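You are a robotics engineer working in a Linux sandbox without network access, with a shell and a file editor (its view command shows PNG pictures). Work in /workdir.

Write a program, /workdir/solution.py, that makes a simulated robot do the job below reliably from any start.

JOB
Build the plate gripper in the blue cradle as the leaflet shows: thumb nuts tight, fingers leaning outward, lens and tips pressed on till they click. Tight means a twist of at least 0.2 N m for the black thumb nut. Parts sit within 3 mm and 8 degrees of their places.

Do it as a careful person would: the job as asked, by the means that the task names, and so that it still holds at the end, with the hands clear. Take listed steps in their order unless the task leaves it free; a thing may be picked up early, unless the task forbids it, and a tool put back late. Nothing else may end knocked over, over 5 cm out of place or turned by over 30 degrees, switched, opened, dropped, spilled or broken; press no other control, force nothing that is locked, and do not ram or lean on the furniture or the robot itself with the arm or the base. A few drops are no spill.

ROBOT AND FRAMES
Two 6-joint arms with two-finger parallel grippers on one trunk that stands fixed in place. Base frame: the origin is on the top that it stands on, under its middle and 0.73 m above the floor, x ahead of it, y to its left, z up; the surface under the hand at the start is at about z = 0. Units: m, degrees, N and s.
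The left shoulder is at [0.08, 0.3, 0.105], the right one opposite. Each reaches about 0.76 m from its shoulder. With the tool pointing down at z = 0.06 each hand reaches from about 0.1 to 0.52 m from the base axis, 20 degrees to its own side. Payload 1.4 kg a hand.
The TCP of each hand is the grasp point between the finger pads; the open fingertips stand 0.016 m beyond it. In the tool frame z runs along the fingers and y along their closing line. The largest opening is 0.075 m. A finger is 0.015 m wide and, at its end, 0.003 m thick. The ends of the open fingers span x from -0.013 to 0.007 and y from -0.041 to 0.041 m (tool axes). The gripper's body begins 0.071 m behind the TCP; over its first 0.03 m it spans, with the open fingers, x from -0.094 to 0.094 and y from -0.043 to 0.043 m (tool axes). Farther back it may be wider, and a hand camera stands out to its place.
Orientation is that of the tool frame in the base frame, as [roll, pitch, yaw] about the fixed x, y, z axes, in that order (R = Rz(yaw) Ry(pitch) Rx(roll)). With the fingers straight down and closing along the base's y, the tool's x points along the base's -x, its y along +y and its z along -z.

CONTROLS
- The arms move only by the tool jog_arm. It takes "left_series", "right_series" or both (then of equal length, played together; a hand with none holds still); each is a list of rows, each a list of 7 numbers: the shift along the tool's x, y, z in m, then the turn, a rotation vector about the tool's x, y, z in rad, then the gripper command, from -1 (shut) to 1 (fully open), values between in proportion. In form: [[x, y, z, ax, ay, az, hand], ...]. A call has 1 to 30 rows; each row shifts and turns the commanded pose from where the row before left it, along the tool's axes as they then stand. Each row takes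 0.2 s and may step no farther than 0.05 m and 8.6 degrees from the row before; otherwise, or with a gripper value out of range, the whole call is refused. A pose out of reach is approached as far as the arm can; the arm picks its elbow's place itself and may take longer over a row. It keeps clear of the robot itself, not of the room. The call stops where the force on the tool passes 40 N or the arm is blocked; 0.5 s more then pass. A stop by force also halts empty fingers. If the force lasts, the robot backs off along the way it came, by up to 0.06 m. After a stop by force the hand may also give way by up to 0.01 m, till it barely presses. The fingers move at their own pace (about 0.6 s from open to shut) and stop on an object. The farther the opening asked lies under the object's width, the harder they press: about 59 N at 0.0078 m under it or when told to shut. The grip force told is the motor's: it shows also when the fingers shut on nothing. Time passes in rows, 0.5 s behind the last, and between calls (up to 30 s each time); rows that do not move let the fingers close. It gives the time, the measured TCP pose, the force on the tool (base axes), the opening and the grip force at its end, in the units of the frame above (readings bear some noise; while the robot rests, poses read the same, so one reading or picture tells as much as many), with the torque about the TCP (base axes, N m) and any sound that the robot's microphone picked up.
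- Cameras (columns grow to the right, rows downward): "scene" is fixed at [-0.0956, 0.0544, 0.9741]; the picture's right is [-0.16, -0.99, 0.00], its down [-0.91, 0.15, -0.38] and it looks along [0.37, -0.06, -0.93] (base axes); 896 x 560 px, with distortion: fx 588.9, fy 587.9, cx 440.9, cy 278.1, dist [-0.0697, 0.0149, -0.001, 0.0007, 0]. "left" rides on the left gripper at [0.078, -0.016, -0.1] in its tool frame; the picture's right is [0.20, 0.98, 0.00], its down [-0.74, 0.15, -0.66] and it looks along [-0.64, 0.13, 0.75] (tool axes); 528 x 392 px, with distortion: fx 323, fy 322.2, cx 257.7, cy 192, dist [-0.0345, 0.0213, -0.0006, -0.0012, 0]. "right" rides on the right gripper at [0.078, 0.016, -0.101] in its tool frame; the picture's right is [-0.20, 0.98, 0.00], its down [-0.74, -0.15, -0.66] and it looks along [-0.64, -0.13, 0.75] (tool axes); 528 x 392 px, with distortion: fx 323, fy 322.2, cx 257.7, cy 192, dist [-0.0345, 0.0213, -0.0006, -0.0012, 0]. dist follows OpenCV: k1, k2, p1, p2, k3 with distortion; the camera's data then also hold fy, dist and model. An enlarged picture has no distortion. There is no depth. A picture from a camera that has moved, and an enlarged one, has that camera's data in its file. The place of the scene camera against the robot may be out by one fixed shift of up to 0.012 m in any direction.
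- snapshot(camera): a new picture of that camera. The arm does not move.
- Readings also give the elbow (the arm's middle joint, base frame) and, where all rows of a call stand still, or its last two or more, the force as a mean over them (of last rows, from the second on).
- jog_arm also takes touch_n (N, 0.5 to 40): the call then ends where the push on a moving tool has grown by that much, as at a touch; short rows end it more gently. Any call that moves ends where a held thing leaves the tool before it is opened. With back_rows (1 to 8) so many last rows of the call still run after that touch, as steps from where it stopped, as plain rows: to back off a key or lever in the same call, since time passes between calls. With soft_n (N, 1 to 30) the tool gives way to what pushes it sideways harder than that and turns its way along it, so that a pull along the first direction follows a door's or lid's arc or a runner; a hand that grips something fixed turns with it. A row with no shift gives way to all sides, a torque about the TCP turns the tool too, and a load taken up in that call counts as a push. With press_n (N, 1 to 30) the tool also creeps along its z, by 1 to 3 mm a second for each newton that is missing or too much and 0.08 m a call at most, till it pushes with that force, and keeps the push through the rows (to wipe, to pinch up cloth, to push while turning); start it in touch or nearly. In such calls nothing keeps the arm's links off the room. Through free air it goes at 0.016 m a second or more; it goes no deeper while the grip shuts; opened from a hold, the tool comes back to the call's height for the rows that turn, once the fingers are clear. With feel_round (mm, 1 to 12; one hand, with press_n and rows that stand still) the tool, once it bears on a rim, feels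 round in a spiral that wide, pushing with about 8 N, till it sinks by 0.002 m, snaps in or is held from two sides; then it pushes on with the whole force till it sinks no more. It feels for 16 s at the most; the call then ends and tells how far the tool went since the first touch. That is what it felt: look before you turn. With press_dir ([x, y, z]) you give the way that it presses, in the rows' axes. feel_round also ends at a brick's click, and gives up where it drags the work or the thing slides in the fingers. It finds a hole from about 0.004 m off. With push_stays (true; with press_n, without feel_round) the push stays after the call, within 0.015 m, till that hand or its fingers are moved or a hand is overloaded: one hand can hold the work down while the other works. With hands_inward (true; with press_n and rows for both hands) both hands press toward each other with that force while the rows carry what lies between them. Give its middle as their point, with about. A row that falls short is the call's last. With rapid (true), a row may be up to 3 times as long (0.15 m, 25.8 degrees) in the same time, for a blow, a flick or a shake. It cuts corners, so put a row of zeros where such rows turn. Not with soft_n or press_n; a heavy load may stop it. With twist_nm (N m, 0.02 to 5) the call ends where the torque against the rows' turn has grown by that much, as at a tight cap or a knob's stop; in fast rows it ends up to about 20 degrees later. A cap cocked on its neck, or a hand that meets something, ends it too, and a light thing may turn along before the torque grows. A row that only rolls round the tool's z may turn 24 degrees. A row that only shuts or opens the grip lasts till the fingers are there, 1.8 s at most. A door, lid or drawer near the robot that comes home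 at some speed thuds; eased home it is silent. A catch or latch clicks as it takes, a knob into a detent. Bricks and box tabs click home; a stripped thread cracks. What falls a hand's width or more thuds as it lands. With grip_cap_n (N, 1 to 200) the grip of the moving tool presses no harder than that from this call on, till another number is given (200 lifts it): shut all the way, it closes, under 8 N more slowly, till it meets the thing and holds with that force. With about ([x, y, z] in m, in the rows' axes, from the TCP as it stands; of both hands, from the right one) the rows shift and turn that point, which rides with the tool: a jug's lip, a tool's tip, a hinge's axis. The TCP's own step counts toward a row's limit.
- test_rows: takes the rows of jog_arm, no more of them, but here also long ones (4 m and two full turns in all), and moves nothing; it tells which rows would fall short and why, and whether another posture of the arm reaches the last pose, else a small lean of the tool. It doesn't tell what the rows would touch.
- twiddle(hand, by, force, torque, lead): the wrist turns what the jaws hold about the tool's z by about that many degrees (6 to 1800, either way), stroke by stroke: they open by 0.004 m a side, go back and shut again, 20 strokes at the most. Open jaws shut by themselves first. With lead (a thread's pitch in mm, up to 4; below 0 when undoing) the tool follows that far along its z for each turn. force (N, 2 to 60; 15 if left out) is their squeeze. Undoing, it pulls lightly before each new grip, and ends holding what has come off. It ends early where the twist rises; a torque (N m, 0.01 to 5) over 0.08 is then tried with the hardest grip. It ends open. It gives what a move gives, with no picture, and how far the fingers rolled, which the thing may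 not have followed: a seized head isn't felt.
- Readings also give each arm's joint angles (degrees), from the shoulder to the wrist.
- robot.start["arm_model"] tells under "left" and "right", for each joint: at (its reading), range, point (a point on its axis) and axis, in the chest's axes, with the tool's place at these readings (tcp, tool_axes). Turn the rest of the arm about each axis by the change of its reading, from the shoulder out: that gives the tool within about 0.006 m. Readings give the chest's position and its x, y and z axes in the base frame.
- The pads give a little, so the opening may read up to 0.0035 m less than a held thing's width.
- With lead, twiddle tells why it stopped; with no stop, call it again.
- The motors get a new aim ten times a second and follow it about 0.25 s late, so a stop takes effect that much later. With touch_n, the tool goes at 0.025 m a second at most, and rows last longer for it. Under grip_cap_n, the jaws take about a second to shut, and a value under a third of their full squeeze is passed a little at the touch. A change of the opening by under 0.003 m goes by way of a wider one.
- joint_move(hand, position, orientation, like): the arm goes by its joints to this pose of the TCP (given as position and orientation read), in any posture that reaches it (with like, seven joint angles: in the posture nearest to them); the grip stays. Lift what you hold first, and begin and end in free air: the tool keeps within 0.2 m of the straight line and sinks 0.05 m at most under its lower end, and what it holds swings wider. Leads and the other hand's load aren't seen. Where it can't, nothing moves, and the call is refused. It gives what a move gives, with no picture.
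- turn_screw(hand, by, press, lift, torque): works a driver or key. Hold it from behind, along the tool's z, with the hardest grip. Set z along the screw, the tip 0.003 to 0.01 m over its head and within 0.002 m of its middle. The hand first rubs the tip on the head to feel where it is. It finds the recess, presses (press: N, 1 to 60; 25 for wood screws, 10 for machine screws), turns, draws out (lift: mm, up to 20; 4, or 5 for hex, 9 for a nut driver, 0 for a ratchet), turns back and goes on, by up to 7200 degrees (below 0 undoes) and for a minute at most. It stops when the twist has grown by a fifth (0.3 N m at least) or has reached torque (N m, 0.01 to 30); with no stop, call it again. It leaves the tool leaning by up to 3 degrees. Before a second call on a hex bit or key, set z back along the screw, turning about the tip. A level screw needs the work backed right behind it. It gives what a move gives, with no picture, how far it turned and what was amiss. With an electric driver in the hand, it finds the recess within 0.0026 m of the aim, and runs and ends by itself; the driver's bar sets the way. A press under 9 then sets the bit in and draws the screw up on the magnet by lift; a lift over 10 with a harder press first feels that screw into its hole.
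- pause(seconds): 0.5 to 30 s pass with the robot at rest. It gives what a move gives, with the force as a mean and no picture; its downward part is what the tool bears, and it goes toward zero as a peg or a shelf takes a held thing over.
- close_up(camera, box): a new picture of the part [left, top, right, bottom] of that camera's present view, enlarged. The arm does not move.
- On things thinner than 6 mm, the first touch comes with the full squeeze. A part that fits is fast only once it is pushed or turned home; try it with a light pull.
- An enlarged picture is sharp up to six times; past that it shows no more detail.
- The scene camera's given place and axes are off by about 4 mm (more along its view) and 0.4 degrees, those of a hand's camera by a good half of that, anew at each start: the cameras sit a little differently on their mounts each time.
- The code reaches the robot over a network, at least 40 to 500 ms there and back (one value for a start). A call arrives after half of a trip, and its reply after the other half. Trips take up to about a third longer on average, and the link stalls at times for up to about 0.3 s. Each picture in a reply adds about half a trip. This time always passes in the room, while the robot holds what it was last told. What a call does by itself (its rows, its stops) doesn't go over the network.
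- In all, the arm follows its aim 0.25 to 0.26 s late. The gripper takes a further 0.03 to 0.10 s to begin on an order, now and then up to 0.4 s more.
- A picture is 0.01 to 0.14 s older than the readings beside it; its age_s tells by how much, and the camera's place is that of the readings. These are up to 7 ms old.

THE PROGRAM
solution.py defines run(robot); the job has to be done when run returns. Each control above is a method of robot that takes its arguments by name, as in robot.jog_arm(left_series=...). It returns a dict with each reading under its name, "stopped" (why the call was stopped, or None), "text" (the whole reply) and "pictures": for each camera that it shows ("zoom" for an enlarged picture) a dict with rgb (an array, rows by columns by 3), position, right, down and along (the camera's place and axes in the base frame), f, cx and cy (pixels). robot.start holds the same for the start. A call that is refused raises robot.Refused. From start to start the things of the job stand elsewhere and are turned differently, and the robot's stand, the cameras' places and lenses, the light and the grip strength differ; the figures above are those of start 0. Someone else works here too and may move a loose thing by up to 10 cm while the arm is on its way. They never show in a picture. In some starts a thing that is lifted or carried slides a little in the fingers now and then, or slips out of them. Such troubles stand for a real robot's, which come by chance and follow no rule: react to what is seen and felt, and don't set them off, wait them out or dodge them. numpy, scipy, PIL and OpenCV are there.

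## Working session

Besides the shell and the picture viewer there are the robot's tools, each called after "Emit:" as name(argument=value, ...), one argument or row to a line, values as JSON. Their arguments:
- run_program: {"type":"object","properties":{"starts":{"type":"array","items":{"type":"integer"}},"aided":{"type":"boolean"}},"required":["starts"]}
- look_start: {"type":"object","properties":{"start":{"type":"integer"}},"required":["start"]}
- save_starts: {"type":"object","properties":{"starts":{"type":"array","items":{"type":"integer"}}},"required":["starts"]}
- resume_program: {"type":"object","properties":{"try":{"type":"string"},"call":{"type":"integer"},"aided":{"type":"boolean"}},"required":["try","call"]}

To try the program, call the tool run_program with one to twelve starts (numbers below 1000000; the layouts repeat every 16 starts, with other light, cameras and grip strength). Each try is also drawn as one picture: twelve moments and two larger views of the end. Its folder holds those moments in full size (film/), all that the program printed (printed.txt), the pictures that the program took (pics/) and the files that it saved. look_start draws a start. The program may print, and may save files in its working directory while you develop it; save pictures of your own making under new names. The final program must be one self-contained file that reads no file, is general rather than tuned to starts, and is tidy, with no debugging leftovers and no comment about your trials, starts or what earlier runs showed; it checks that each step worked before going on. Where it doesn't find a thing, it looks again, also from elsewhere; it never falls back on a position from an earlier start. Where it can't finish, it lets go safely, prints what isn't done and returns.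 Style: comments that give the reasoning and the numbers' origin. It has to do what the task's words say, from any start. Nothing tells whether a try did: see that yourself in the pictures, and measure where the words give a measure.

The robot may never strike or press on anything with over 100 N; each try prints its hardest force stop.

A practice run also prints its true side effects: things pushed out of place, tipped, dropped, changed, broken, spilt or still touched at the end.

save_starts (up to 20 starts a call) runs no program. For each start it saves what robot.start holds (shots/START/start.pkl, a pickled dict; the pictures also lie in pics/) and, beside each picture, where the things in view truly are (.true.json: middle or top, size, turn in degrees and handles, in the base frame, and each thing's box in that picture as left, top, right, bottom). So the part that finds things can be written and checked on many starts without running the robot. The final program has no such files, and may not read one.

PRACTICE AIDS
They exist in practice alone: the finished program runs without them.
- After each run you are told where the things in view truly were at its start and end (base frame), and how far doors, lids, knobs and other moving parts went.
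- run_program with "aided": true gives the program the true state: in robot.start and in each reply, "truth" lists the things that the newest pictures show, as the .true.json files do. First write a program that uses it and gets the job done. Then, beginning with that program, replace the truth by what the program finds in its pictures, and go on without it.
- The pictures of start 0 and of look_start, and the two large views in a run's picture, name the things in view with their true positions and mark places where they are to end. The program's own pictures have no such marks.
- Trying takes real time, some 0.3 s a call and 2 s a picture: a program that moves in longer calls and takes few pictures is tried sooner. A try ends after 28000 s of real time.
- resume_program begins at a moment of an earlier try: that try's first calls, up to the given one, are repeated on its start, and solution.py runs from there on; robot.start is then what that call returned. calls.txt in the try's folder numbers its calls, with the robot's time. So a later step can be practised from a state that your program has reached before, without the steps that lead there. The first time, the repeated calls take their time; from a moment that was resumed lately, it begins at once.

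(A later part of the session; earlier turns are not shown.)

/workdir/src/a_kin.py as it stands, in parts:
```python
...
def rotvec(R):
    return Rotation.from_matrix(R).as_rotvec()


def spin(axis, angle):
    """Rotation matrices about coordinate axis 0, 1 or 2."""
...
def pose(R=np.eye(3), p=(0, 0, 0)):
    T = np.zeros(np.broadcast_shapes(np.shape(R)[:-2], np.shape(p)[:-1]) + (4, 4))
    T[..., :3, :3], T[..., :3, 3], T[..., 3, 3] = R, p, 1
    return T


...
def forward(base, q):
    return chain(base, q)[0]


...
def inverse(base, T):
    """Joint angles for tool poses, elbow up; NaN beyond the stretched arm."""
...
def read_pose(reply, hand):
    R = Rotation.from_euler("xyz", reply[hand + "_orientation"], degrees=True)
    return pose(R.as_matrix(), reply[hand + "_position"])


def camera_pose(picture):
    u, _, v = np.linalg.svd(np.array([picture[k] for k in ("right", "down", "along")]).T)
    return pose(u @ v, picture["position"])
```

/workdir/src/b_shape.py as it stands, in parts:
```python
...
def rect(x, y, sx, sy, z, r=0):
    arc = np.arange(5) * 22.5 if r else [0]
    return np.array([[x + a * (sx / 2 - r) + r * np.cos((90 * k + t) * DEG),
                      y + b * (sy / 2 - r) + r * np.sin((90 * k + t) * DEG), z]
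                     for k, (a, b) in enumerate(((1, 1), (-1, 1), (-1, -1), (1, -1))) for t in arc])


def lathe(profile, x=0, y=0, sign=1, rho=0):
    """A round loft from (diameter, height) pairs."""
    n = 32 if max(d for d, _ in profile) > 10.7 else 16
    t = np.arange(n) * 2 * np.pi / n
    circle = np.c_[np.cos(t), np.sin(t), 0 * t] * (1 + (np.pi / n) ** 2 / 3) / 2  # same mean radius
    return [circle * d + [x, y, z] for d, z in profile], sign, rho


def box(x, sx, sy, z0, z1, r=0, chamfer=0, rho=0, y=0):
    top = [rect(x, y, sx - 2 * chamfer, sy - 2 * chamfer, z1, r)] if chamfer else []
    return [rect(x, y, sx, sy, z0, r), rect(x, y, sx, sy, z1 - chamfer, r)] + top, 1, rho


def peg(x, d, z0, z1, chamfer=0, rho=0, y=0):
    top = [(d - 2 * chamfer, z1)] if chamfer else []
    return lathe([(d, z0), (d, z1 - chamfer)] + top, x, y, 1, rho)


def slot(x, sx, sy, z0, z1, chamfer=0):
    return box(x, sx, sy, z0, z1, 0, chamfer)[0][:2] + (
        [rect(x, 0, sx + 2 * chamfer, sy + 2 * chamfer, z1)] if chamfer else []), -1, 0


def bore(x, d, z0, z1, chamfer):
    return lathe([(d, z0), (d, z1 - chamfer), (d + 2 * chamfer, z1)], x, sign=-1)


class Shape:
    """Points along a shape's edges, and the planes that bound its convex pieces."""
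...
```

View /workdir/pics/m0.png

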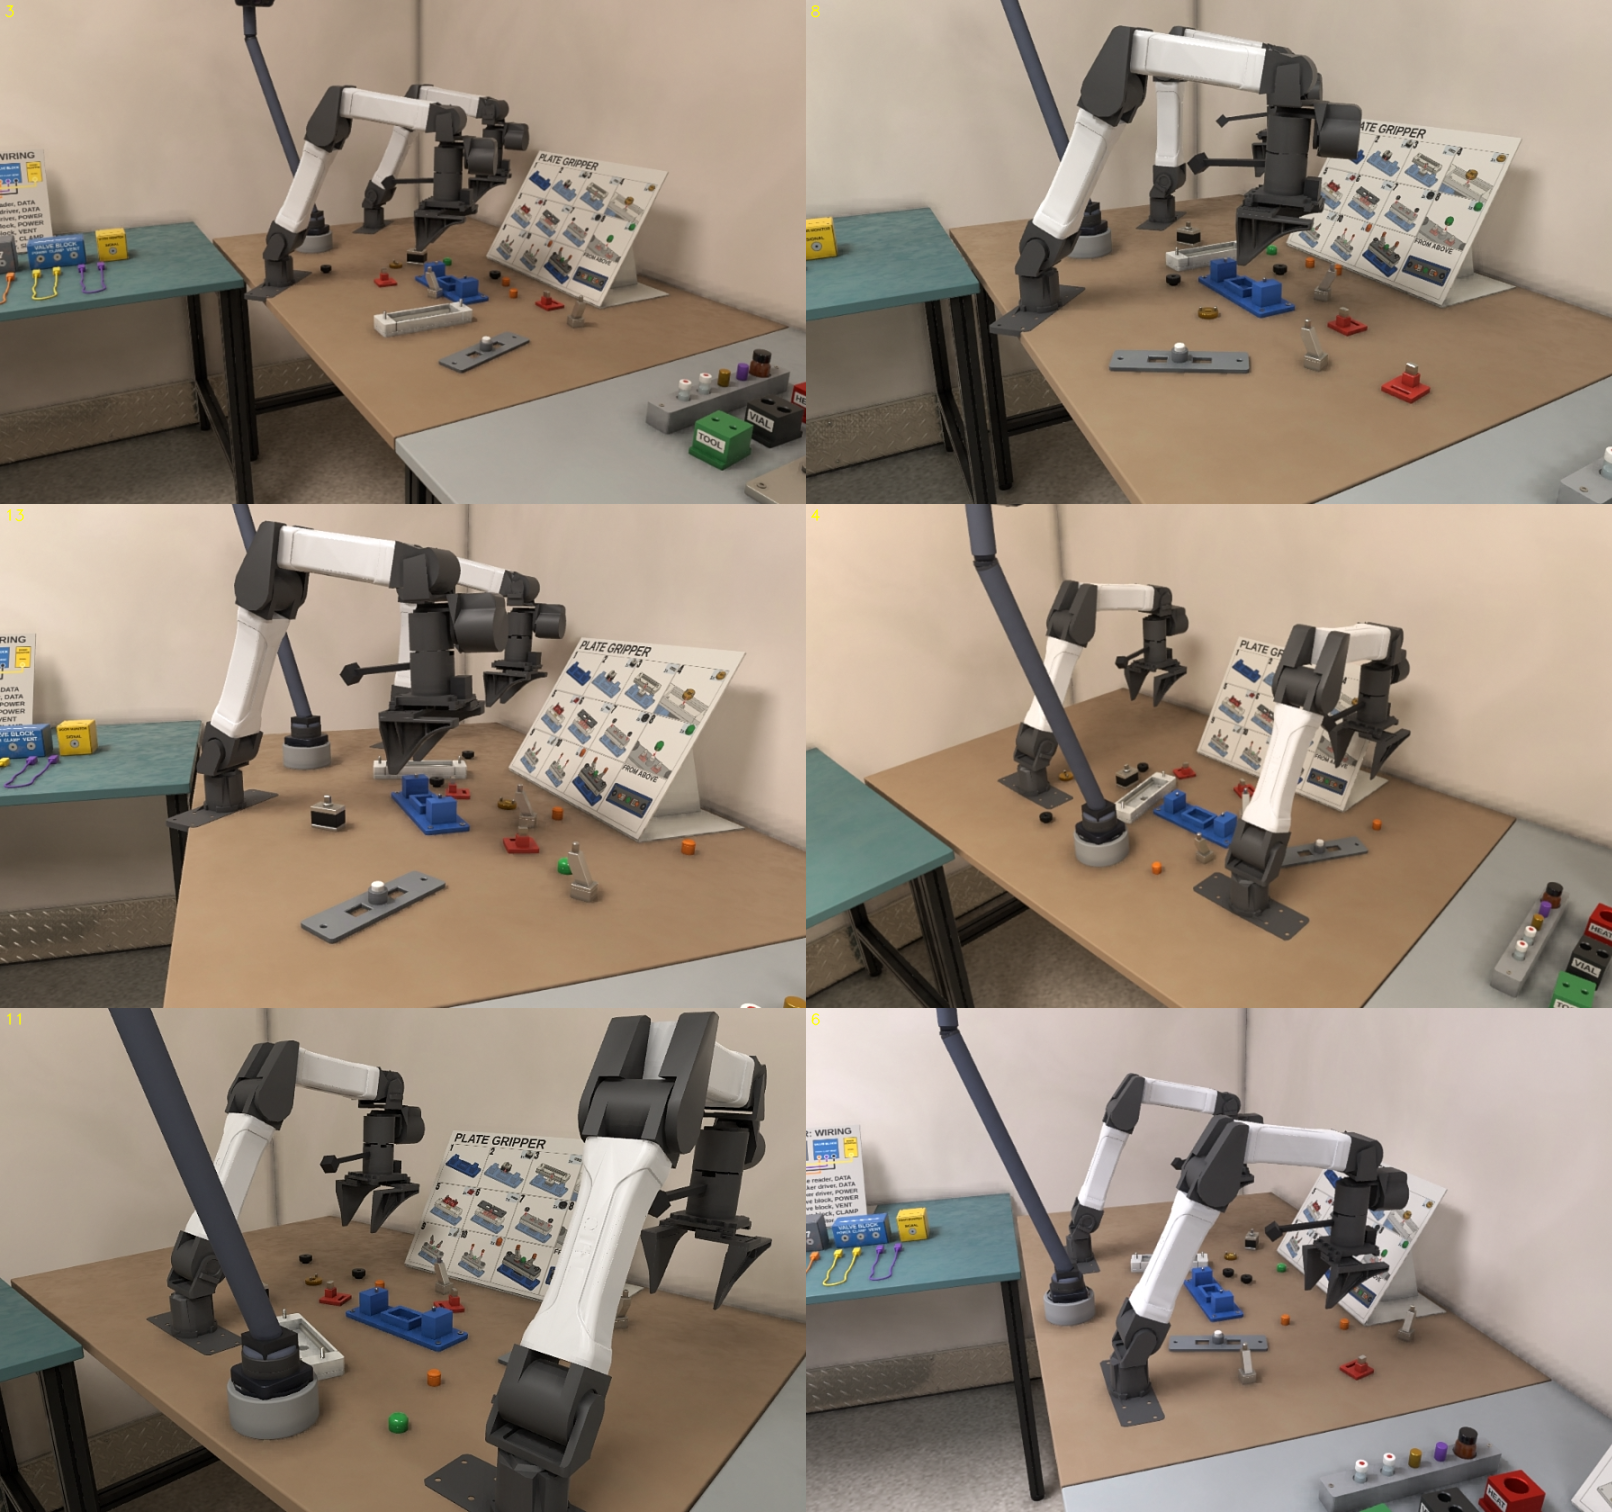

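```bash
cd /workdir/src; cat > d_parts.py <<'EOF'
from c_vision import *  # build: skip


# ----------------------------------------------------------------------------
# The things of the job, measured in close-ups (mm; origin in the middle of the
# underside, x along the long side). Undersides are drawn 0.4 mm high, since
# their rounded edge shows there.
# ----------------------------------------------------------------------------

FOOT = .4
BOTH = (1, -1)

CRADLE = Shape(
    [box(0, 200, 70, FOOT, 8, 5, rho=.6), box(0, 60, 44, 8, 22, 1.5, rho=.5), slot(0, 44.8, 28.8, 8.5, 22, 1.4)]
    + [box(67 * s, 25.9, 39.8, 8, 42.1, rho=.6) for s in BOTH] + [peg(60 * s, 5.9, 42.1, 49.2, 1.1) for s in BOTH]
    + [peg(91 * s, 8.6, 8, 9.5, y=25 * t) for s in BOTH for t in BOTH], 2.5)

SHAPES = {
    "motor": Shape(
        [box(0, 44, 28, z0, z1, rho=.8) for z0, z1 in ((FOOT, 6.1), (6.1, 27.3), (27.3, 34))]
        + [peg(0, 15.9, 34, 39.4, 1.2), box(0, 9, 5, 39.4, 50.2, chamfer=1.05)], 1.2),
    "housing": Shape(
        [box(0, 180, 52, FOOT, 24.4, 4, rho=.6), slot(0, 132, 43.8, 17, 24.4), slot(0, 132, 35.6, 7.9, 17),
         bore(0, 16.9, FOOT, 7.9, 1)] + [peg(78 * s, 5.6, 24.4, 40.2, 1) for s in BOTH]
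        + [bore(60 * s, 6.9, FOOT, 7.9, 1) for s in BOTH], 2.5),
    "disc": Shape(
        [peg(0, 32, FOOT, 8, rho=.4), slot(0, 9.7, 5.7, FOOT, 8, .8)]
        + [peg(11.5 * s, 5, 8, 15.2, 1) for s in BOTH], .8),
    "slider": Shape(
        [box(0, 42, 42.6, FOOT, 7, 2, rho=.5), slot(-12, 6, 24, FOOT, 7, .95),
         box(9, 14, 16, 7, 22, chamfer=.8), box(9, 8, 12, 22, 34, chamfer=1.2)], 1),
    "cover": Shape(
        [box(0, 180, 52, FOOT, 6, 4, rho=.6), peg(0, 22, 6, 19.8), peg(0, 14, 19.8, 27.1, 1)]
        + [slot(29 * s, 24.9, 17.4, FOOT, 6, 1) for s in BOTH] + [bore(78 * s, 6.7, FOOT, 6, 1) for s in BOTH], 2),
    "nut": Shape([peg(0, 14, FOOT, 4), peg(0, 24, 4.2, 16, rho=.3), bore(0, 6.5, FOOT, 16, .75)], .8),
    "lens": Shape(
        [peg(0, 22, FOOT, 9.2), lathe([(22, 9.2), (22, 11.4), (20.9, 13), (18.4, 14.9), (13, 16.4), (6, 17)])], .8),
    "finger": Shape(
        [box(0, 24, 24, FOOT, 13, 2, rho=.4), box(0, 24, 24, 13, 17, 2, rho=.7),
         ([rect(0, 0, 15.7, 13.9, 17), rect(11.33, 0, 17.34, 13.9, 40.6), rect(14, 0, 12, 13.9, 52.6)], 1, .8),
         peg(14, 7.9, 52.6, 63.9, 1.2)], 1),
    "tip": Shape([peg(0, 17, FOOT, 12.5), lathe([(17, 12.5), (17, 15), (12, 17.6)])], .8),
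}

# One jaw in the tool frame: z, then the span along x, then inner and outer face beyond half the opening.
JAW = [(-68, -94, 7, 3.6, 31), (-54.8, -66, 7, 3, 25), (-14.1, -29.9, 6.8, 1.1, 7.8), (12.7, -6, 6.7, -.15, 3)]


def jaws(width, rails=False):
    """The gripper at an opening; the rails are what else of it the hand's camera sees."""
    lofts = [([rect((x0 + x1) / 2, s * (width / MM + y0 + y1) / 2, x1 - x0, y1 - y0, z)
               for z, x0, x1, y0, y1 in JAW[0 if rails else 1:]], 1, 0) for s in BOTH]
    return Shape(lofts + [box(-42, 104, 150, -100, -61)] * rails, 50 if rails else 1)
EOF
cat > e_arm.py <<'EOF'
from d_parts import *  # build: skip


class Trouble(Exception):
    """A step did not work; the text says what was seen or felt."""


class Arm:
    def __init__(self, robot, hand):
        self.robot, self.hand, self.base = robot, hand, BASES[hand]
        self.reply = robot.start
        self.offset = np.zeros(6)
        self.mount = inv(read_pose(robot.start, hand)) @ camera_pose(robot.start["pictures"][hand])
        self.lens = robot.start["pictures"][hand]
        self.command, self.opening = None, .075

    @property
    def read(self):
        return inverse(self.base, read_pose(self.reply, self.hand))

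    def sync(self):
        T = forward(self.base, self.read)
        angles = Rotation.from_matrix(T[:3, :3]).as_euler("xyz", degrees=True)
        self.reply = self.robot.joint_move(hand=self.hand, position=T[:3, 3].tolist(), orientation=angles.tolist())
        self.command = inverse(self.base, T)

    def send(self, commands, still=1, **options):
        if self.command is None:
            self.sync()
        path = [self.command]
        for q in commands:
            D = gap(forward(self.base, path[-1]), forward(self.base, q))
            n = int(max(np.linalg.norm(D[:3]) / .035, np.linalg.norm(D[3:]) / .12, np.abs(q - path[-1]).max() / .14)) + 1
            path += list(np.linspace(path[-1], q, n + 1)[1:])
        T = forward(self.base, path)
        D = inv(T[:-1]) @ T[1:]
        grip = float(self.opening / .075 * 2 - 1)
        rows = [[*d[:3, 3].tolist(), *rotvec(d[:3, :3]).tolist(), grip] for d in D] + [[0.0] * 6 + [grip]] * still
        for i in range(0, len(rows), 30):
            self.reply = self.robot.jog_arm(**{self.hand + "_series": rows[i:i + 30]}, **options)
            if self.reply["stopped"] or any("out of reach" in k for k in self.reply):
                print(self.reply["text"])
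        self.command = path[-1]
EOF
cd /workdir; cat > solution.py <<'EOF'
import sys; sys.path.insert(0,'/workdir/src')
from e_arm import *
import pickle,time
def clean(r): return {k:v for k,v in r.items() if k not in('pictures','text')}
def run(robot):
    A={h:Arm(robot,h) for h in BASES}; log=[]; t0=time.time()
    for h,a in A.items():
        s=1 if h=='left' else -1; a.opening=0.
        for az in (0,-35,-70,-105,-70,35,0):
            a.send([np.array([s*az,-15,108,84,0,0])*DEG],2); t1=time.time()
            if len(log) and log[-1]['az']==-105 or (az==0 and len(log)%5==0 and len(log) and log[-1]['h']==h): continue
            if any(l['h']==h and l['az']==az for l in log): continue
            r=robot.close_up(camera=h,box=[0,0,528,392]); log.append(dict(h=h,az=az,pic=r['pictures']['zoom'],read=clean(r)))
            print(h,az,round(t1-t0,1),round(time.time()-t1,1),r['time_s']); t0=time.time()
            if az==-105: a.send([np.array([s*-70,-15,108,84,0,0])*DEG],0); log[-1]['az']=-104
    pickle.dump((log,robot.start),open('log.pkl','wb'))
EOF
```

```text
(no output)
```

Emit:
run_program(
  starts=[0,3,4,8,13,11],
)

```text
start 0: the program crashed; ended at 4 s after 3 calls; force stops 0; side effects: none; picture: runs/008_start0/film.png
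truly, at the start (base frame, m): drive motor middle [0.193, 0.126, 0.025], turned -164.0 degrees; gripper housing middle [0.323, 0.263, 0.02], turned -22.0 degrees; crank disc middle [0.406, 0.086, 0.008], turned 112.0 degrees; gripper cover middle [0.38, -0.088, 0.014], turned -82.0 degrees; jaw slider middle [0.472, -0.058, 0.017], turned -112.0 degrees; gripper finger middle [0.384, -0.281, 0.032], turned 104.0 degrees; jaw slider middle [0.386, -0.221, 0.017], turned -98.0 degrees; gripper finger middle [0.219, -0.21, 0.032], turned 161.0 degrees; lamp lens middle [0.18, -0.316, 0.009], turned 111.0 degrees; black thumb nut middle [0.322, 0.062, 0.008], turned -141.0 degrees; finger tip middle [0.359, -0.383, 0.009], turned -60.0 degrees; black thumb nut middle [0.441, -0.275, 0.008], turned 70.0 degrees; finger tip middle [0.505, -0.144, 0.009], turned -67.0 degrees; leaflet middle [0.634, -0.12, 0.133], turned -90.0 degrees
truly, at the end (base frame, m): drive motor middle [0.193, 0.126, 0.025], turned -164.0 degrees; gripper housing middle [0.323, 0.263, 0.02], turned -22.0 degrees; crank disc middle [0.406, 0.086, 0.008], turned 112.0 degrees; gripper cover middle [0.38, -0.088, 0.014], turned -82.0 degrees; jaw slider middle [0.472, -0.058, 0.017], turned -112.0 degrees; gripper finger middle [0.384, -0.281, 0.032], turned 104.0 degrees; jaw slider middle [0.386, -0.221, 0.017], turned -98.0 degrees; gripper finger middle [0.219, -0.21, 0.032], turned 161.0 degrees; lamp lens middle [0.18, -0.316, 0.009], turned 111.0 degrees; black thumb nut middle [0.322, 0.062, 0.008], turned -141.0 degrees; finger tip middle [0.359, -0.383, 0.009], turned -60.0 degrees; black thumb nut middle [0.441, -0.275, 0.008], turned 70.0 degrees; finger tip middle [0.505, -0.144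, 0.009], turned -67.0 degrees; leaflet middle [0.634, -0.12, 0.133], turned -90.0 degrees
Traceback (most recent call last):
  File "solution.py", line 14, in run
    print(h,az,round(t1-t0,1),round(time.time()-t1,1),r['time_s']); t0=time.time()
                                                      ~^^^^^^^^^^
KeyError: 'time_s'

start 3: the program crashed; ended at 4 s after 3 calls; force stops 0; side effects: none; picture: runs/008_start3/film.png
truly, at the start (base frame, m): drive motor middle [0.307, -0.054, 0.025], turned -4.0 degrees; gripper housing middle [0.439, -0.445, 0.02], turned -137.0 degrees; crank disc middle [0.266, -0.098, 0.008], turned 131.0 degrees; gripper cover middle [0.573, -0.534, 0.014], turned -119.0 degrees; jaw slider middle [0.651, -0.273, 0.017], turned -137.0 degrees; gripper finger middle [0.412, -0.283, 0.032], turned 162.0 degrees; jaw slider middle [0.288, -0.233, 0.017], turned 127.0 degrees; gripper finger middle [0.709, -0.367, 0.032], turned -59.0 degrees; lamp lens middle [0.381, -0.042, 0.009], turned 82.0 degrees; black thumb nut middle [0.125, -0.193, 0.008], turned 79.0 degrees; finger tip middle [0.545, -0.163, 0.009], turned 93.0 degrees; black thumb nut middle [0.513, -0.119, 0.008], turned 74.0 degrees; finger tip middle [0.573, -0.237, 0.009], turned 95.0 degrees; leaflet middle [0.674, -0.041, 0.133], turned -47.0 degrees
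truly, at the end (base frame, m): drive motor middle [0.307, -0.054, 0.025], turned -4.0 degrees; gripper housing middle [0.439, -0.445, 0.02], turned -137.0 degrees; crank disc middle [0.266, -0.098, 0.008], turned 131.0 degrees; gripper cover middle [0.573, -0.534, 0.014], turned -119.0 degrees; jaw slider middle [0.651, -0.273, 0.017], turned -137.0 degrees; gripper finger middle [0.412, -0.283, 0.032], turned 162.0 degrees; jaw slider middle [0.288, -0.233, 0.017], turned 127.0 degrees; gripper finger middle [0.709, -0.367, 0.032], turned -59.0 degrees; lamp lens middle [0.381, -0.042, 0.009], turned 82.0 degrees; black thumb nut middle [0.125, -0.193, 0.008], turned 79.0 degrees; finger tip middle [0.545, -0.163, 0.009], turned 93.0 degrees; black thumb nut middle [0.513, -0.119, 0.008], turned 74.0 degrees; finger tip middle [0.573, -0.237, 0.009], turned 95.0 degrees; leaflet middle [0.674, -0.041, 0.133], turned -47.0 degrees
Traceback (most recent call last):
  File "solution.py", line 14, in run
    print(h,az,round(t1-t0,1),round(time.time()-t1,1),r['time_s']); t0=time.time()
                                                      ~^^^^^^^^^^
KeyError: 'time_s'

start 4: the program crashed; ended at 3 s after 3 calls; force stops 0; side effects: none; picture: runs/008_start4/film.png
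truly, at the start (base frame, m): drive motor middle [0.213, 0.162, 0.025], turned -176.0 degrees; gripper housing middle [0.184, 0.077, 0.02], turned -167.0 degrees; crank disc middle [0.141, 0.289, 0.008], turned -113.0 degrees; gripper cover middle [0.264, -0.307, 0.014], turned 147.0 degrees; jaw slider middle [0.358, -0.061, 0.017], turned 152.0 degrees; gripper finger middle [0.274, -0.125, 0.032], turned 43.0 degrees; jaw slider middle [0.333, 0.099, 0.017], turned -115.0 degrees; gripper finger middle [0.104, -0.159, 0.032], turned 176.0 degrees; black thumb nut middle [0.282, 0.183, 0.008], turned 17.0 degrees; finger tip middle [0.414, -0.347, 0.009], turned 68.0 degrees; black thumb nut middle [-0.004, 0.167, 0.008], turned -159.0 degrees; finger tip middle [0.023, -0.121, 0.009], turned -161.0 degrees; leaflet middle [0.525, -0.06, 0.133], turned -92.0 degrees; solvent bottle middle [0.345, -0.69, 0.036], turned -90.0 degrees; level probe middle [0.305, -0.69, 0.03], turned -90.0 degrees; teach pin middle [0.265, -0.69, 0.03], turned -90.0 degrees
truly, at the end (base frame, m): drive motor middle [0.213, 0.162, 0.025], turned -176.0 degrees; gripper housing middle [0.184, 0.077, 0.02], turned -167.0 degrees; crank disc middle [0.141, 0.289, 0.008], turned -113.0 degrees; gripper cover middle [0.264, -0.307, 0.014], turned 147.0 degrees; jaw slider middle [0.358, -0.061, 0.017], turned 152.0 degrees; gripper finger middle [0.274, -0.125, 0.032], turned 43.0 degrees; jaw slider middle [0.333, 0.099, 0.017], turned -115.0 degrees; gripper finger middle [0.104, -0.159, 0.032], turned 176.0 degrees; black thumb nut middle [0.282, 0.183, 0.008], turned 17.0 degrees; finger tip middle [0.414, -0.347, 0.009], turned 68.0 degrees; black thumb nut middle [-0.004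, 0.167, 0.008], turned -159.0 degrees; finger tip middle [0.023, -0.121, 0.009], turned -161.0 degrees; leaflet middle [0.525, -0.06, 0.133], turned -92.0 degrees; solvent bottle middle [0.345, -0.69, 0.036], turned -90.0 degrees; level probe middle [0.305, -0.69, 0.03], turned -90.0 degrees; teach pin middle [0.265, -0.69, 0.03], turned -90.0 degrees
Traceback (most recent call last):
  File "solution.py", line 14, in run
    print(h,az,round(t1-t0,1),round(time.time()-t1,1),r['time_s']); t0=time.time()
                                                      ~^^^^^^^^^^
KeyError: 'time_s'

start 8: the program crashed; ended at 3 s after 3 calls; force stops 0; side effects: none; picture: runs/008_start8/film.png
truly, at the start (base frame, m): drive motor middle [0.184, 0.113, 0.025], turned 161.0 degrees; gripper housing middle [0.263, 0.011, 0.02], turned 47.0 degrees; crank disc middle [0.33, -0.264, 0.008], turned -165.0 degrees; gripper cover middle [0.338, -0.433, 0.014], turned -166.0 degrees; jaw slider middle [0.623, -0.432, 0.017], turned 56.0 degrees; gripper finger middle [0.498, -0.141, 0.032], turned -10.0 degrees; jaw slider middle [0.542, -0.257, 0.017], turned -132.0 degrees; gripper finger middle [0.507, -0.392, 0.032], turned 161.0 degrees; lamp lens middle [0.368, 0.091, 0.009], turned -21.0 degrees; black thumb nut middle [0.405, -0.034, 0.008], turned -36.0 degrees; finger tip middle [0.454, 0.024, 0.009], turned -71.0 degrees; black thumb nut middle [0.234, -0.143, 0.008], turned -3.0 degrees; finger tip middle [0.508, -0.006, 0.009], turned 171.0 degrees; leaflet middle [0.604, 0.08, 0.133], turned -45.0 degrees
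truly, at the end (base frame, m): drive motor middle [0.184, 0.113, 0.025], turned 161.0 degrees; gripper housing middle [0.263, 0.011, 0.02], turned 47.0 degrees; crank disc middle [0.33, -0.264, 0.008], turned -165.0 degrees; gripper cover middle [0.338, -0.433, 0.014], turned -166.0 degrees; jaw slider middle [0.623, -0.432, 0.017], turned 56.0 degrees; gripper finger middle [0.498, -0.141, 0.032], turned -10.0 degrees; jaw slider middle [0.542, -0.257, 0.017], turned -132.0 degrees; gripper finger middle [0.507, -0.392, 0.032], turned 161.0 degrees; lamp lens middle [0.368, 0.091, 0.009], turned -21.0 degrees; black thumb nut middle [0.405, -0.034, 0.008], turned -36.0 degrees; finger tip middle [0.454, 0.024, 0.009], turned -71.0 degrees; black thumb nut middle [0.234, -0.143, 0.008], turned -3.0 degrees; finger tip middle [0.508, -0.006, 0.009], turned 171.0 degrees; leaflet middle [0.604, 0.08, 0.133], turned -45.0 degrees
Traceback (most recent call last):
  File "solution.py", line 14, in run
    print(h,az,round(t1-t0,1),round(time.time()-t1,1),r['time_s']); t0=time.time()
                                                      ~^^^^^^^^^^
KeyError: 'time_s'

start 13: the program crashed; ended at 3 s after 3 calls; force stops 0; side effects: none; picture: runs/008_start13/film.png
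truly, at the start (base frame, m): drive motor middle [0.266, -0.294, 0.025], turned -176.0 degrees; gripper housing middle [0.249, 0.035, 0.02], turned 30.0 degrees; crank disc middle [0.467, -0.069, 0.008], turned 170.0 degrees; gripper cover middle [0.462, -0.474, 0.014], turned -104.0 degrees; jaw slider middle [0.369, -0.051, 0.017], turned -154.0 degrees; gripper finger middle [0.52, -0.138, 0.032], turned -171.0 degrees; jaw slider middle [0.545, -0.232, 0.017], turned -60.0 degrees; gripper finger middle [0.653, -0.339, 0.032], turned 171.0 degrees; lamp lens middle [0.621, -0.28, 0.009], turned 140.0 degrees; black thumb nut middle [0.277, 0.211, 0.008], turned 164.0 degrees; finger tip middle [0.556, -0.087, 0.009], turned 146.0 degrees; black thumb nut middle [0.312, -0.017, 0.008], turned -64.0 degrees; finger tip middle [0.751, -0.141, 0.009], turned -131.0 degrees; leaflet middle [0.604, 0.08, 0.133], turned -45.0 degrees
truly, at the end (base frame, m): drive motor middle [0.266, -0.294, 0.025], turned -176.0 degrees; gripper housing middle [0.249, 0.035, 0.02], turned 30.0 degrees; crank disc middle [0.467, -0.069, 0.008], turned 170.0 degrees; gripper cover middle [0.462, -0.474, 0.014], turned -104.0 degrees; jaw slider middle [0.369, -0.051, 0.017], turned -154.0 degrees; gripper finger middle [0.52, -0.138, 0.032], turned -171.0 degrees; jaw slider middle [0.545, -0.232, 0.017], turned -60.0 degrees; gripper finger middle [0.653, -0.339, 0.032], turned 171.0 degrees; lamp lens middle [0.621, -0.28, 0.009], turned 140.0 degrees; black thumb nut middle [0.277, 0.211, 0.008], turned 164.0 degrees; finger tip middle [0.556, -0.087, 0.009], turned 146.0 degrees; black thumb nut middle [0.312, -0.017, 0.008], turned -64.0 degrees; finger tip middle [0.751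, -0.141, 0.009], turned -131.0 degrees; leaflet middle [0.604, 0.08, 0.133], turned -45.0 degrees
Traceback (most recent call last):
  File "solution.py", line 14, in run
    print(h,az,round(t1-t0,1),round(time.time()-t1,1),r['time_s']); t0=time.time()
                                                      ~^^^^^^^^^^
KeyError: 'time_s'

start 11: the program crashed; ended at 4 s after 3 calls; force stops 0; side effects: none; picture: runs/008_start11/film.png
truly, at the start (base frame, m): drive motor middle [0.197, 0.339, 0.025], turned -92.0 degrees; gripper housing middle [0.128, 0.116, 0.02], turned -108.0 degrees; crank disc middle [0.332, 0.35, 0.008], turned 25.0 degrees; gripper cover middle [0.38, -0.125, 0.014], turned -2.0 degrees; jaw slider middle [0.403, 0.081, 0.017], turned -33.0 degrees; gripper finger middle [0.464, 0.146, 0.032], turned 84.0 degrees; jaw slider middle [0.297, 0.246, 0.017], turned 112.0 degrees; gripper finger middle [0.525, -0.159, 0.032], turned -122.0 degrees; lamp lens middle [0.08, -0.118, 0.009], turned 95.0 degrees; black thumb nut middle [0.412, 0.312, 0.008], turned -127.0 degrees; finger tip middle [0.186, -0.077, 0.009], turned 85.0 degrees; black thumb nut middle [0.404, 0.468, 0.008], turned -128.0 degrees; finger tip middle [0.39, 0.231, 0.009], turned 38.0 degrees; solvent bottle middle [0.445, -0.54, 0.036], turned -90.0 degrees; leaflet middle [0.629, 0.096, 0.133], turned -89.0 degrees
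truly, at the end (base frame, m): drive motor middle [0.197, 0.339, 0.025], turned -92.0 degrees; gripper housing middle [0.128, 0.116, 0.02], turned -108.0 degrees; crank disc middle [0.332, 0.35, 0.008], turned 25.0 degrees; gripper cover middle [0.38, -0.125, 0.014], turned -2.0 degrees; jaw slider middle [0.403, 0.081, 0.017], turned -33.0 degrees; gripper finger middle [0.464, 0.146, 0.032], turned 84.0 degrees; jaw slider middle [0.297, 0.246, 0.017], turned 112.0 degrees; gripper finger middle [0.525, -0.159, 0.032], turned -122.0 degrees; lamp lens middle [0.08, -0.118, 0.009], turned 95.0 degrees; black thumb nut middle [0.412, 0.312, 0.008], turned -127.0 degrees; finger tip middle [0.186, -0.077, 0.009], turned 85.0 degrees; black thumb nut middle [0.404, 0.468, 0.008], turned -128.0 degrees; finger tip middle [0.39, 0.231, 0.009], turned 38.0 degrees; solvent bottle middle [0.445, -0.54, 0.036], turned -90.0 degrees; leaflet middle [0.629, 0.096, 0.133], turned -89.0 degrees
Traceback (most recent call last):
  File "solution.py", line 14, in run
    print(h,az,round(t1-t0,1),round(time.time()-t1,1),r['time_s']); t0=time.time()
                                                      ~^^^^^^^^^^
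KeyError: 'time_s'
```

```bash
cd /workdir; cat > solution.py <<'EOF'
import sys; sys.path.insert(0,'/workdir/src')
from e_arm import *
import pickle,time
def clean(r): return {k:v for k,v in r.items() if k not in('pictures','text')}
def run(robot):
    A={h:Arm(robot,h) for h in BASES}; log=[]; t0=time.time(); dyn=[]
    def pic(a,tag,box=[0,0,528,392]):
        r=robot.close_up(camera=a.hand,box=box); log.append(dict(h=a.hand,tag=tag,pic=r['pictures']['zoom'],read=clean(a.reply),cmd=a.command))
    for h,a in A.items():
        s=1 if h=='left' else -1; a.opening=0.
        for az in (0,-35,-70,-105,35):
            a.send([np.array([s*az,-15,108,84,0,0])*DEG],2); t1=time.time(); pic(a,az)
            print(h,az,round(t1-t0,1),round(time.time()-t1,1),a.reply['time_s']); t0=time.time()
    if '_start0' in os.getcwd():
        a=A['right']; off=np.array([1.24,-0.6,0.53,-5.66,0.59,-0.26])*DEG; DOWN=np.diag([-1.,1,-1])
        q=inverse(a.base,pose(spin(2,.6)@DOWN,[.25,-.17,.12]))-off; a.send([q],2)
        for j in (0,3,4,5):
            for d in (-2,0,.3,.6,.9,1.3,2,1.2,.8,.4,0,-.5):
                a.send([q+d*DEG*np.eye(6)[j]],2); pic(a,('play',j,d),[100,0,428,244])
        a.send([np.array([0,-15,108,84,0,0])*DEG])
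        for x,y,roll,tilt in((.27,-.36,0,0),(.27,-.36,1.4,0),(.41,-.42,0,.3)):
            R=spin(2,np.arctan2(y+.3,x-.06))@spin(1,-tilt)@spin(2,roll)@DOWN
            for z in (.10,.03,.02,.016,.013,.01,.007,.004,0,-.005,-.012,-.02,-.03,-.012,0,.01,.1):
                a.send([inverse(a.base,pose(R,[x,y,z]))-off],2); dyn.append((a.command,clean(a.reply)))
                print(z,(forward(a.base,a.read+off)[:3,3]*1e3).round(1),a.reply['right_wrist_force'],a.reply['right_ft_torque'])
                if z in(.004,-.02): pic(a,('touch',z),[132,80,396,276])
    pickle.dump((log,dyn,robot.start),open('log.pkl','wb'))
EOF
```

```text
(no output)
```

Emit:
run_program(
  starts=[0],
)

```text
start 0: the program ran to its end; ended at 208 s after 177 calls; force stops 1, the hardest at 42 N; side effects: none; picture: runs/009_start0/film.png
truly, at the start (base frame, m): drive motor middle [0.193, 0.126, 0.025], turned -164.0 degrees; gripper housing middle [0.323, 0.263, 0.02], turned -22.0 degrees; crank disc middle [0.406, 0.086, 0.008], turned 112.0 degrees; gripper cover middle [0.38, -0.088, 0.014], turned -82.0 degrees; jaw slider middle [0.472, -0.058, 0.017], turned -112.0 degrees; gripper finger middle [0.384, -0.281, 0.032], turned 104.0 degrees; jaw slider middle [0.386, -0.221, 0.017], turned -98.0 degrees; gripper finger middle [0.219, -0.21, 0.032], turned 161.0 degrees; lamp lens middle [0.18, -0.316, 0.009], turned 111.0 degrees; black thumb nut middle [0.322, 0.062, 0.008], turned -141.0 degrees; finger tip middle [0.359, -0.383, 0.009], turned -60.0 degrees; black thumb nut middle [0.441, -0.275, 0.008], turned 70.0 degrees; finger tip middle [0.505, -0.144, 0.009], turned -67.0 degrees; leaflet middle [0.634, -0.12, 0.133], turned -90.0 degrees
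truly, at the end (base frame, m): drive motor middle [0.193, 0.126, 0.025], turned -164.0 degrees; gripper housing middle [0.323, 0.263, 0.02], turned -22.0 degrees; crank disc middle [0.406, 0.086, 0.008], turned 112.0 degrees; gripper cover middle [0.38, -0.088, 0.014], turned -82.0 degrees; jaw slider middle [0.472, -0.058, 0.017], turned -112.0 degrees; gripper finger middle [0.384, -0.281, 0.032], turned 104.0 degrees; jaw slider middle [0.386, -0.221, 0.017], turned -98.0 degrees; gripper finger middle [0.219, -0.21, 0.032], turned 161.0 degrees; lamp lens middle [0.18, -0.316, 0.009], turned 111.0 degrees; black thumb nut middle [0.322, 0.062, 0.008], turned -141.0 degrees; finger tip middle [0.359, -0.383, 0.009], turned -60.0 degrees; black thumb nut middle [0.441, -0.275, 0.008], turned 70.0 degrees; finger tip middle [0.505, -0.144, 0.009], turned -67.0 degrees; teach pin middle [0.365, -0.74, 0.03], turned -90.0 degrees; level probe middle [0.405, -0.74, 0.03], turned -90.0 degrees; standard vial middle [0.325, -0.74, 0.033], turned -90.0 degrees
sition: [0.1977, 0.3982, 0.1656]
left_orientation: [179.8, 3.1, -145.0]
left_wrist_force: [-1.1, 0.9, 0.2]
left_mean force: [-0.4, -0.21, -0.17]
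left_ft_torque: [0.02, -0.03, -0.01]
left_grip_width: 0.0
left_finger_force: 40.4
left_joint angles: [-35.3, -14.8, 0.0, 107.7, 84.1, 90.1, -0.3]
left_elbow: [0.0217, 0.2701, 0.3613]
right_position: [0.2524, -0.3637, 0.0163]
right_orientation: [176.4, -2.7, -117.6]
right_wrist_force: [0.6, 1.6, 5.1]
right_mean force: [-2.11, 5.34, 37.86]
right_ft_torque: [0.01, -0.06, -0.01]
right_grip_width: 0.0002
right_finger_force: 0.0
right_joint angles: [-5.7, -2.6, 0.0, 133.5, 53.4, 91.1, -68.0]
right_elbow: [0.069, -0.3023, 0.3676]
right joints allow a turn about the tool's z of: [200.0, -40.0]
chest position: [0.0, -0.0001, 0.1049]
chest axes: [[1.0, 0.0, 0.0001], [0.0, 1.0, -0.0001], [-0.0001, 0.0001, 1.0]]
stops so far: 1, the hardest at 42 N
stopped in row 3 (right hand): the force on the tool passed its limit at 42 N (the readings are from after the stop); the commanded pose is now the measured one
-0.03 [ 275.  -363.    14.6] [0.6, 1.6, 5.1] [0.01, -0.06, -0.01]
-0.012 [ 265.8 -362.4   23.1] [0.6, 0.4, -1.9] [-0.02, -0.02, -0.01]
0 [ 265.5 -362.3   35.2] [0.4, 0.6, -2.3] [-0.03, 0.01, -0.01]
0.01 [ 265.9 -361.7   44.5] [-0.8, 0.1, -1.2] [-0.07, -0.02, -0.01]
0.1 [ 271.  -360.6  133.8] [-0.1, -0.9, -1.7] [-0.04, -0.03, 0.04]
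0.1 [ 402.8 -418.5  143.7] [-3.0, 0.9, -1.1] [0.01, 0.06, -0.01]
0.03 [ 411.4 -424.    83.6] [-0.1, 0.3, 0.5] [-0.05, 0.04, 0.04]
0.02 [ 412.7 -424.7   75.3] [0.2, -1.1, 2.3] [-0.04, 0.05, -0.01]
0.016 [ 412.1 -424.5   70.4] [0.7, -0.7, 1.0] [-0.05, 0.02, -0.02]
0.013 [ 412.8 -424.8   66.7] [0.3, 0.5, 1.2] [-0.05, 0.07, 0.0]
0.01 [ 412.  -424.4   63.4] [0.0, -0.3, 1.7] [-0.04, 0.04, -0.01]
0.007 [ 412.2 -424.6   59.4] [1.4, 0.2, 1.4] [0.0, 0.07, 0.03]
0.004 [ 412.7 -424.8   57. ] [1.2, 0.0, 0.5] [0.01, 0.04, 0.03]
0 [ 412.4 -424.4   52.6] [-0.4, 0.7, 1.3] [-0.04, 0.03, 0.01]
-0.005 [ 412.9 -424.9   47.4] [0.7, 0.7, 0.8] [0.04, 0.04, 0.03]
-0.012 [ 413.3 -424.9   40.3] [0.3, -0.3, 1.6] [-0.02, 0.04, 0.04]
-0.02 [ 413.4 -425.3   31.9] [0.1, 0.2, 1.0] [-0.01, 0.03, -0.02]
-0.03 [ 413.4 -425.7   22.2] [-0.1, -0.3, 1.6] [-0.03, 0.07, -0.03]
-0.012 [ 407.6 -423.1   25.5] [-1.7, -0.2, -2.0] [-0.02, -0.02, 0.0]
0 [ 407.3 -422.8   32.2] [-0.7, 0.0, -1.2] [-0.01, -0.02, -0.01]
0.01 [ 407.1 -422.5   42. ] [-0.4, -0.3, -1.7] [-0.02, 0.0, 0.03]
0.1 [ 408.8 -420.3  133.9] [-0.9, 0.8, -1.4] [-0.05, -0.03, 0.02]
```

```bash
cd /workdir; grep -n -v -E "^(left_|right_|chest|time_s|right joints|stops so)" runs/009_start0/printed.txt | head -60 | cut -c1-260; grep -c . runs/009_start0/printed.txt; ls -la --time-style=full-iso runs/009_start0 | head
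```

```text
1:left 0 2.0 1.2 3.1
2:left -35 1.5 1.7 5.9
3:left -70 1.9 1.3 8.7
4:left -105 1.6 1.8 11.6
5:left 35 3.5 1.5 17.4
6:right 0 2.3 1.2 21.2
7:right -35 1.8 1.8 24.1
8:right -70 1.6 1.4 26.9
9:right -105 2.0 2.3 29.6
10:right 35 3.7 2.1 35.5
11:0.1 [ 272.1 -359.3  107.4] [0.6, 0.5, 2.1] [-0.05, 0.05, 0.0]
12:0.03 [ 274.2 -360.8   36.4] [1.4, 1.0, 1.2] [-0.03, 0.07, -0.04]
13:0.02 [ 274.3 -360.8   25.5] [-0.1, 0.4, -0.7] [-0.01, 0.05, -0.03]
14:0.016 [ 274.4 -360.8   21.2] [0.7, 0.2, 0.9] [-0.03, 0.03, -0.02]
15:0.013 [ 274.  -360.6   18. ] [-0.2, -0.9, 1.9] [-0.03, 0.05, -0.02]
16:0.01 [ 273.5 -360.3   15.1] [-0.2, 0.1, 1.7] [-0.02, 0.04, 0.0]
17:0.007 [ 273.7 -360.4   14.8] [0.7, 0.0, 8.0] [0.0, 0.0, 0.03]
18:0.004 [ 273.6 -360.9   14.8] [1.1, -0.6, 9.6] [0.0, 0.03, 0.02]
19:0 [ 273.7 -361.1   14.8] [1.5, -0.5, 13.6] [-0.01, 0.06, -0.01]
20:-0.005 [ 273.8 -360.9   14.7] [0.4, -0.2, 18.9] [0.0, 0.06, 0.0]
21:-0.012 [ 273.8 -361.2   14.7] [1.9, 0.1, 23.6] [-0.04, -0.02, 0.01]
22:-0.02 [ 270.9 -359.9   11.9] [0.3, -1.3, 29.0] [0.03, -0.01, 0.01]
23:-0.03 [ 270.9 -360.2   11.9] [-0.3, -0.1, 38.6] [-0.03, -0.06, 0.02]
24:-0.012 [ 273.7 -361.2   14.8] [0.4, 0.4, 25.2] [0.01, -0.03, 0.04]
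25:0 [ 273.6 -361.1   14.8] [1.8, 0.0, 15.5] [-0.02, -0.04, 0.0]
26:0.01 [ 273.4 -361.    15. ] [0.8, 0.2, 5.3] [-0.06, -0.04, -0.01]
27:0.1 [ 266.5 -362.    94.9] [0.3, 0.4, -1.2] [-0.03, -0.06, -0.01]
28:0.1 [ 274.4 -362.1  100.2] [2.3, -1.1, 1.3] [-0.03, 0.0, -0.01]
29:0.03 [ 273.5 -362.4   35.5] [0.4, -1.0, 1.4] [-0.06, 0.02, -0.07]
30:0.02 [ 273.5 -362.2   25.2] [0.1, -0.8, 1.5] [0.0, 0.03, 0.01]
31:0.016 [ 273.7 -361.9   21.4] [0.2, -1.2, 1.6] [-0.01, 0.0, -0.02]
32:0.013 [ 274.  -361.6   18.5] [0.6, -0.2, 1.3] [-0.01, 0.03, -0.02]
33:0.01 [ 273.9 -361.5   15.1] [0.7, -0.6, 1.3] [-0.05, 0.04, 0.03]
34:0.007 [ 273.8 -361.4   14.6] [0.6, 0.4, 6.4] [0.0, 0.0, -0.02]
35:0.004 [ 273.8 -361.7   14.6] [1.0, 1.1, 10.9] [-0.03, 0.0, -0.04]
36:0 [ 273.9 -361.4   14.6] [-0.9, 1.3, 13.8] [-0.01, 0.0, -0.05]
37:-0.005 [ 273.9 -361.5   14.5] [0.3, 2.7, 18.8] [0.09, -0.03, -0.01]
38:-0.012 [ 272.8 -361.9   13.3] [-1.0, 3.3, 25.5] [0.17, -0.17, -0.01]
39:-0.02 [ 270.9 -361.8   11.4] [-1.5, 4.2, 32.5] [0.31, -0.28, 0.05]
63:stopped in row 3 (right hand): the force on the tool passed its limit at 42 N (the readings are from after the stop); the commanded pose is now the measured one
64:-0.03 [ 275.  -363.    14.6] [0.6, 1.6, 5.1] [0.01, -0.06, -0.01]
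65:-0.012 [ 265.8 -362.4   23.1] [0.6, 0.4, -1.9] [-0.02, -0.02, -0.01]
66:0 [ 265.5 -362.3   35.2] [0.4, 0.6, -2.3] [-0.03, 0.01, -0.01]
67:0.01 [ 265.9 -361.7   44.5] [-0.8, 0.1, -1.2] [-0.07, -0.02, -0.01]
68:0.1 [ 271.  -360.6  133.8] [-0.1, -0.9, -1.7] [-0.04, -0.03, 0.04]
69:0.1 [ 402.8 -418.5  143.7] [-3.0, 0.9, -1.1] [0.01, 0.06, -0.01]
70:0.03 [ 411.4 -424.    83.6] [-0.1, 0.3, 0.5] [-0.05, 0.04, 0.04]
71:0.02 [ 412.7 -424.7   75.3] [0.2, -1.1, 2.3] [-0.04, 0.05, -0.01]
72:0.016 [ 412.1 -424.5   70.4] [0.7, -0.7, 1.0] [-0.05, 0.02, -0.02]
73:0.013 [ 412.8 -424.8   66.7] [0.3, 0.5, 1.2] [-0.05, 0.07, 0.0]
74:0.01 [ 412.  -424.4   63.4] [0.0, -0.3, 1.7] [-0.04, 0.04, -0.01]
75:0.007 [ 412.2 -424.6   59.4] [1.4, 0.2, 1.4] [0.0, 0.07, 0.03]
76:0.004 [ 412.7 -424.8   57. ] [1.2, 0.0, 0.5] [0.01, 0.04, 0.03]
77:0 [ 412.4 -424.4   52.6] [-0.4, 0.7, 1.3] [-0.04, 0.03, 0.01]
78:-0.005 [ 412.9 -424.9   47.4] [0.7, 0.7, 0.8] [0.04, 0.04, 0.03]
79:-0.012 [ 413.3 -424.9   40.3] [0.3, -0.3, 1.6] [-0.02, 0.04, 0.04]
80:-0.02 [ 413.4 -425.3   31.9] [0.1, 0.2, 1.0] [-0.01, 0.03, -0.02]
81:-0.03 [ 413.4 -425.7   22.2] [-0.1, -0.3, 1.6] [-0.03, 0.07, -0.03]
82:-0.012 [ 407.6 -423.1   25.5] [-1.7, -0.2, -2.0] [-0.02, -0.02, 0.0]
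83:0 [ 407.3 -422.8   32.2] [-0.7, 0.0, -1.2] [-0.01, -0.02, -0.01]
85
total 43068
drwxr-xr-x  4 agent agent     4096 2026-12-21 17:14:02.724947327 +0000 .
drwxr-xr-x 15 agent agent     4096 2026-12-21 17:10:01.468939012 +0000 ..
-rw-r--r--  1 agent agent     3405 1970-01-01 00:00:00.000000000 +0000 calls.txt
drwxr-xr-x  2 agent agent     4096 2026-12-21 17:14:02.704947326 +0000 film
-rw-r--r--  1 agent agent  1313254 1970-01-01 00:00:00.000000000 +0000 film.png
-rw-r--r--  1 agent agent 42753073 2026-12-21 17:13:50.432946903 +0000 log.pkl
drwxr-xr-x  2 agent agent     4096 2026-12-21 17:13:44.565368564 +0000 pics
-rw-r--r--  1 agent agent     4638 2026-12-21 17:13:50.381352106 +0000 printed.txt
-rw-r--r--  1 agent agent     1788 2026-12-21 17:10:01.474886015 +0000 solution.py
```

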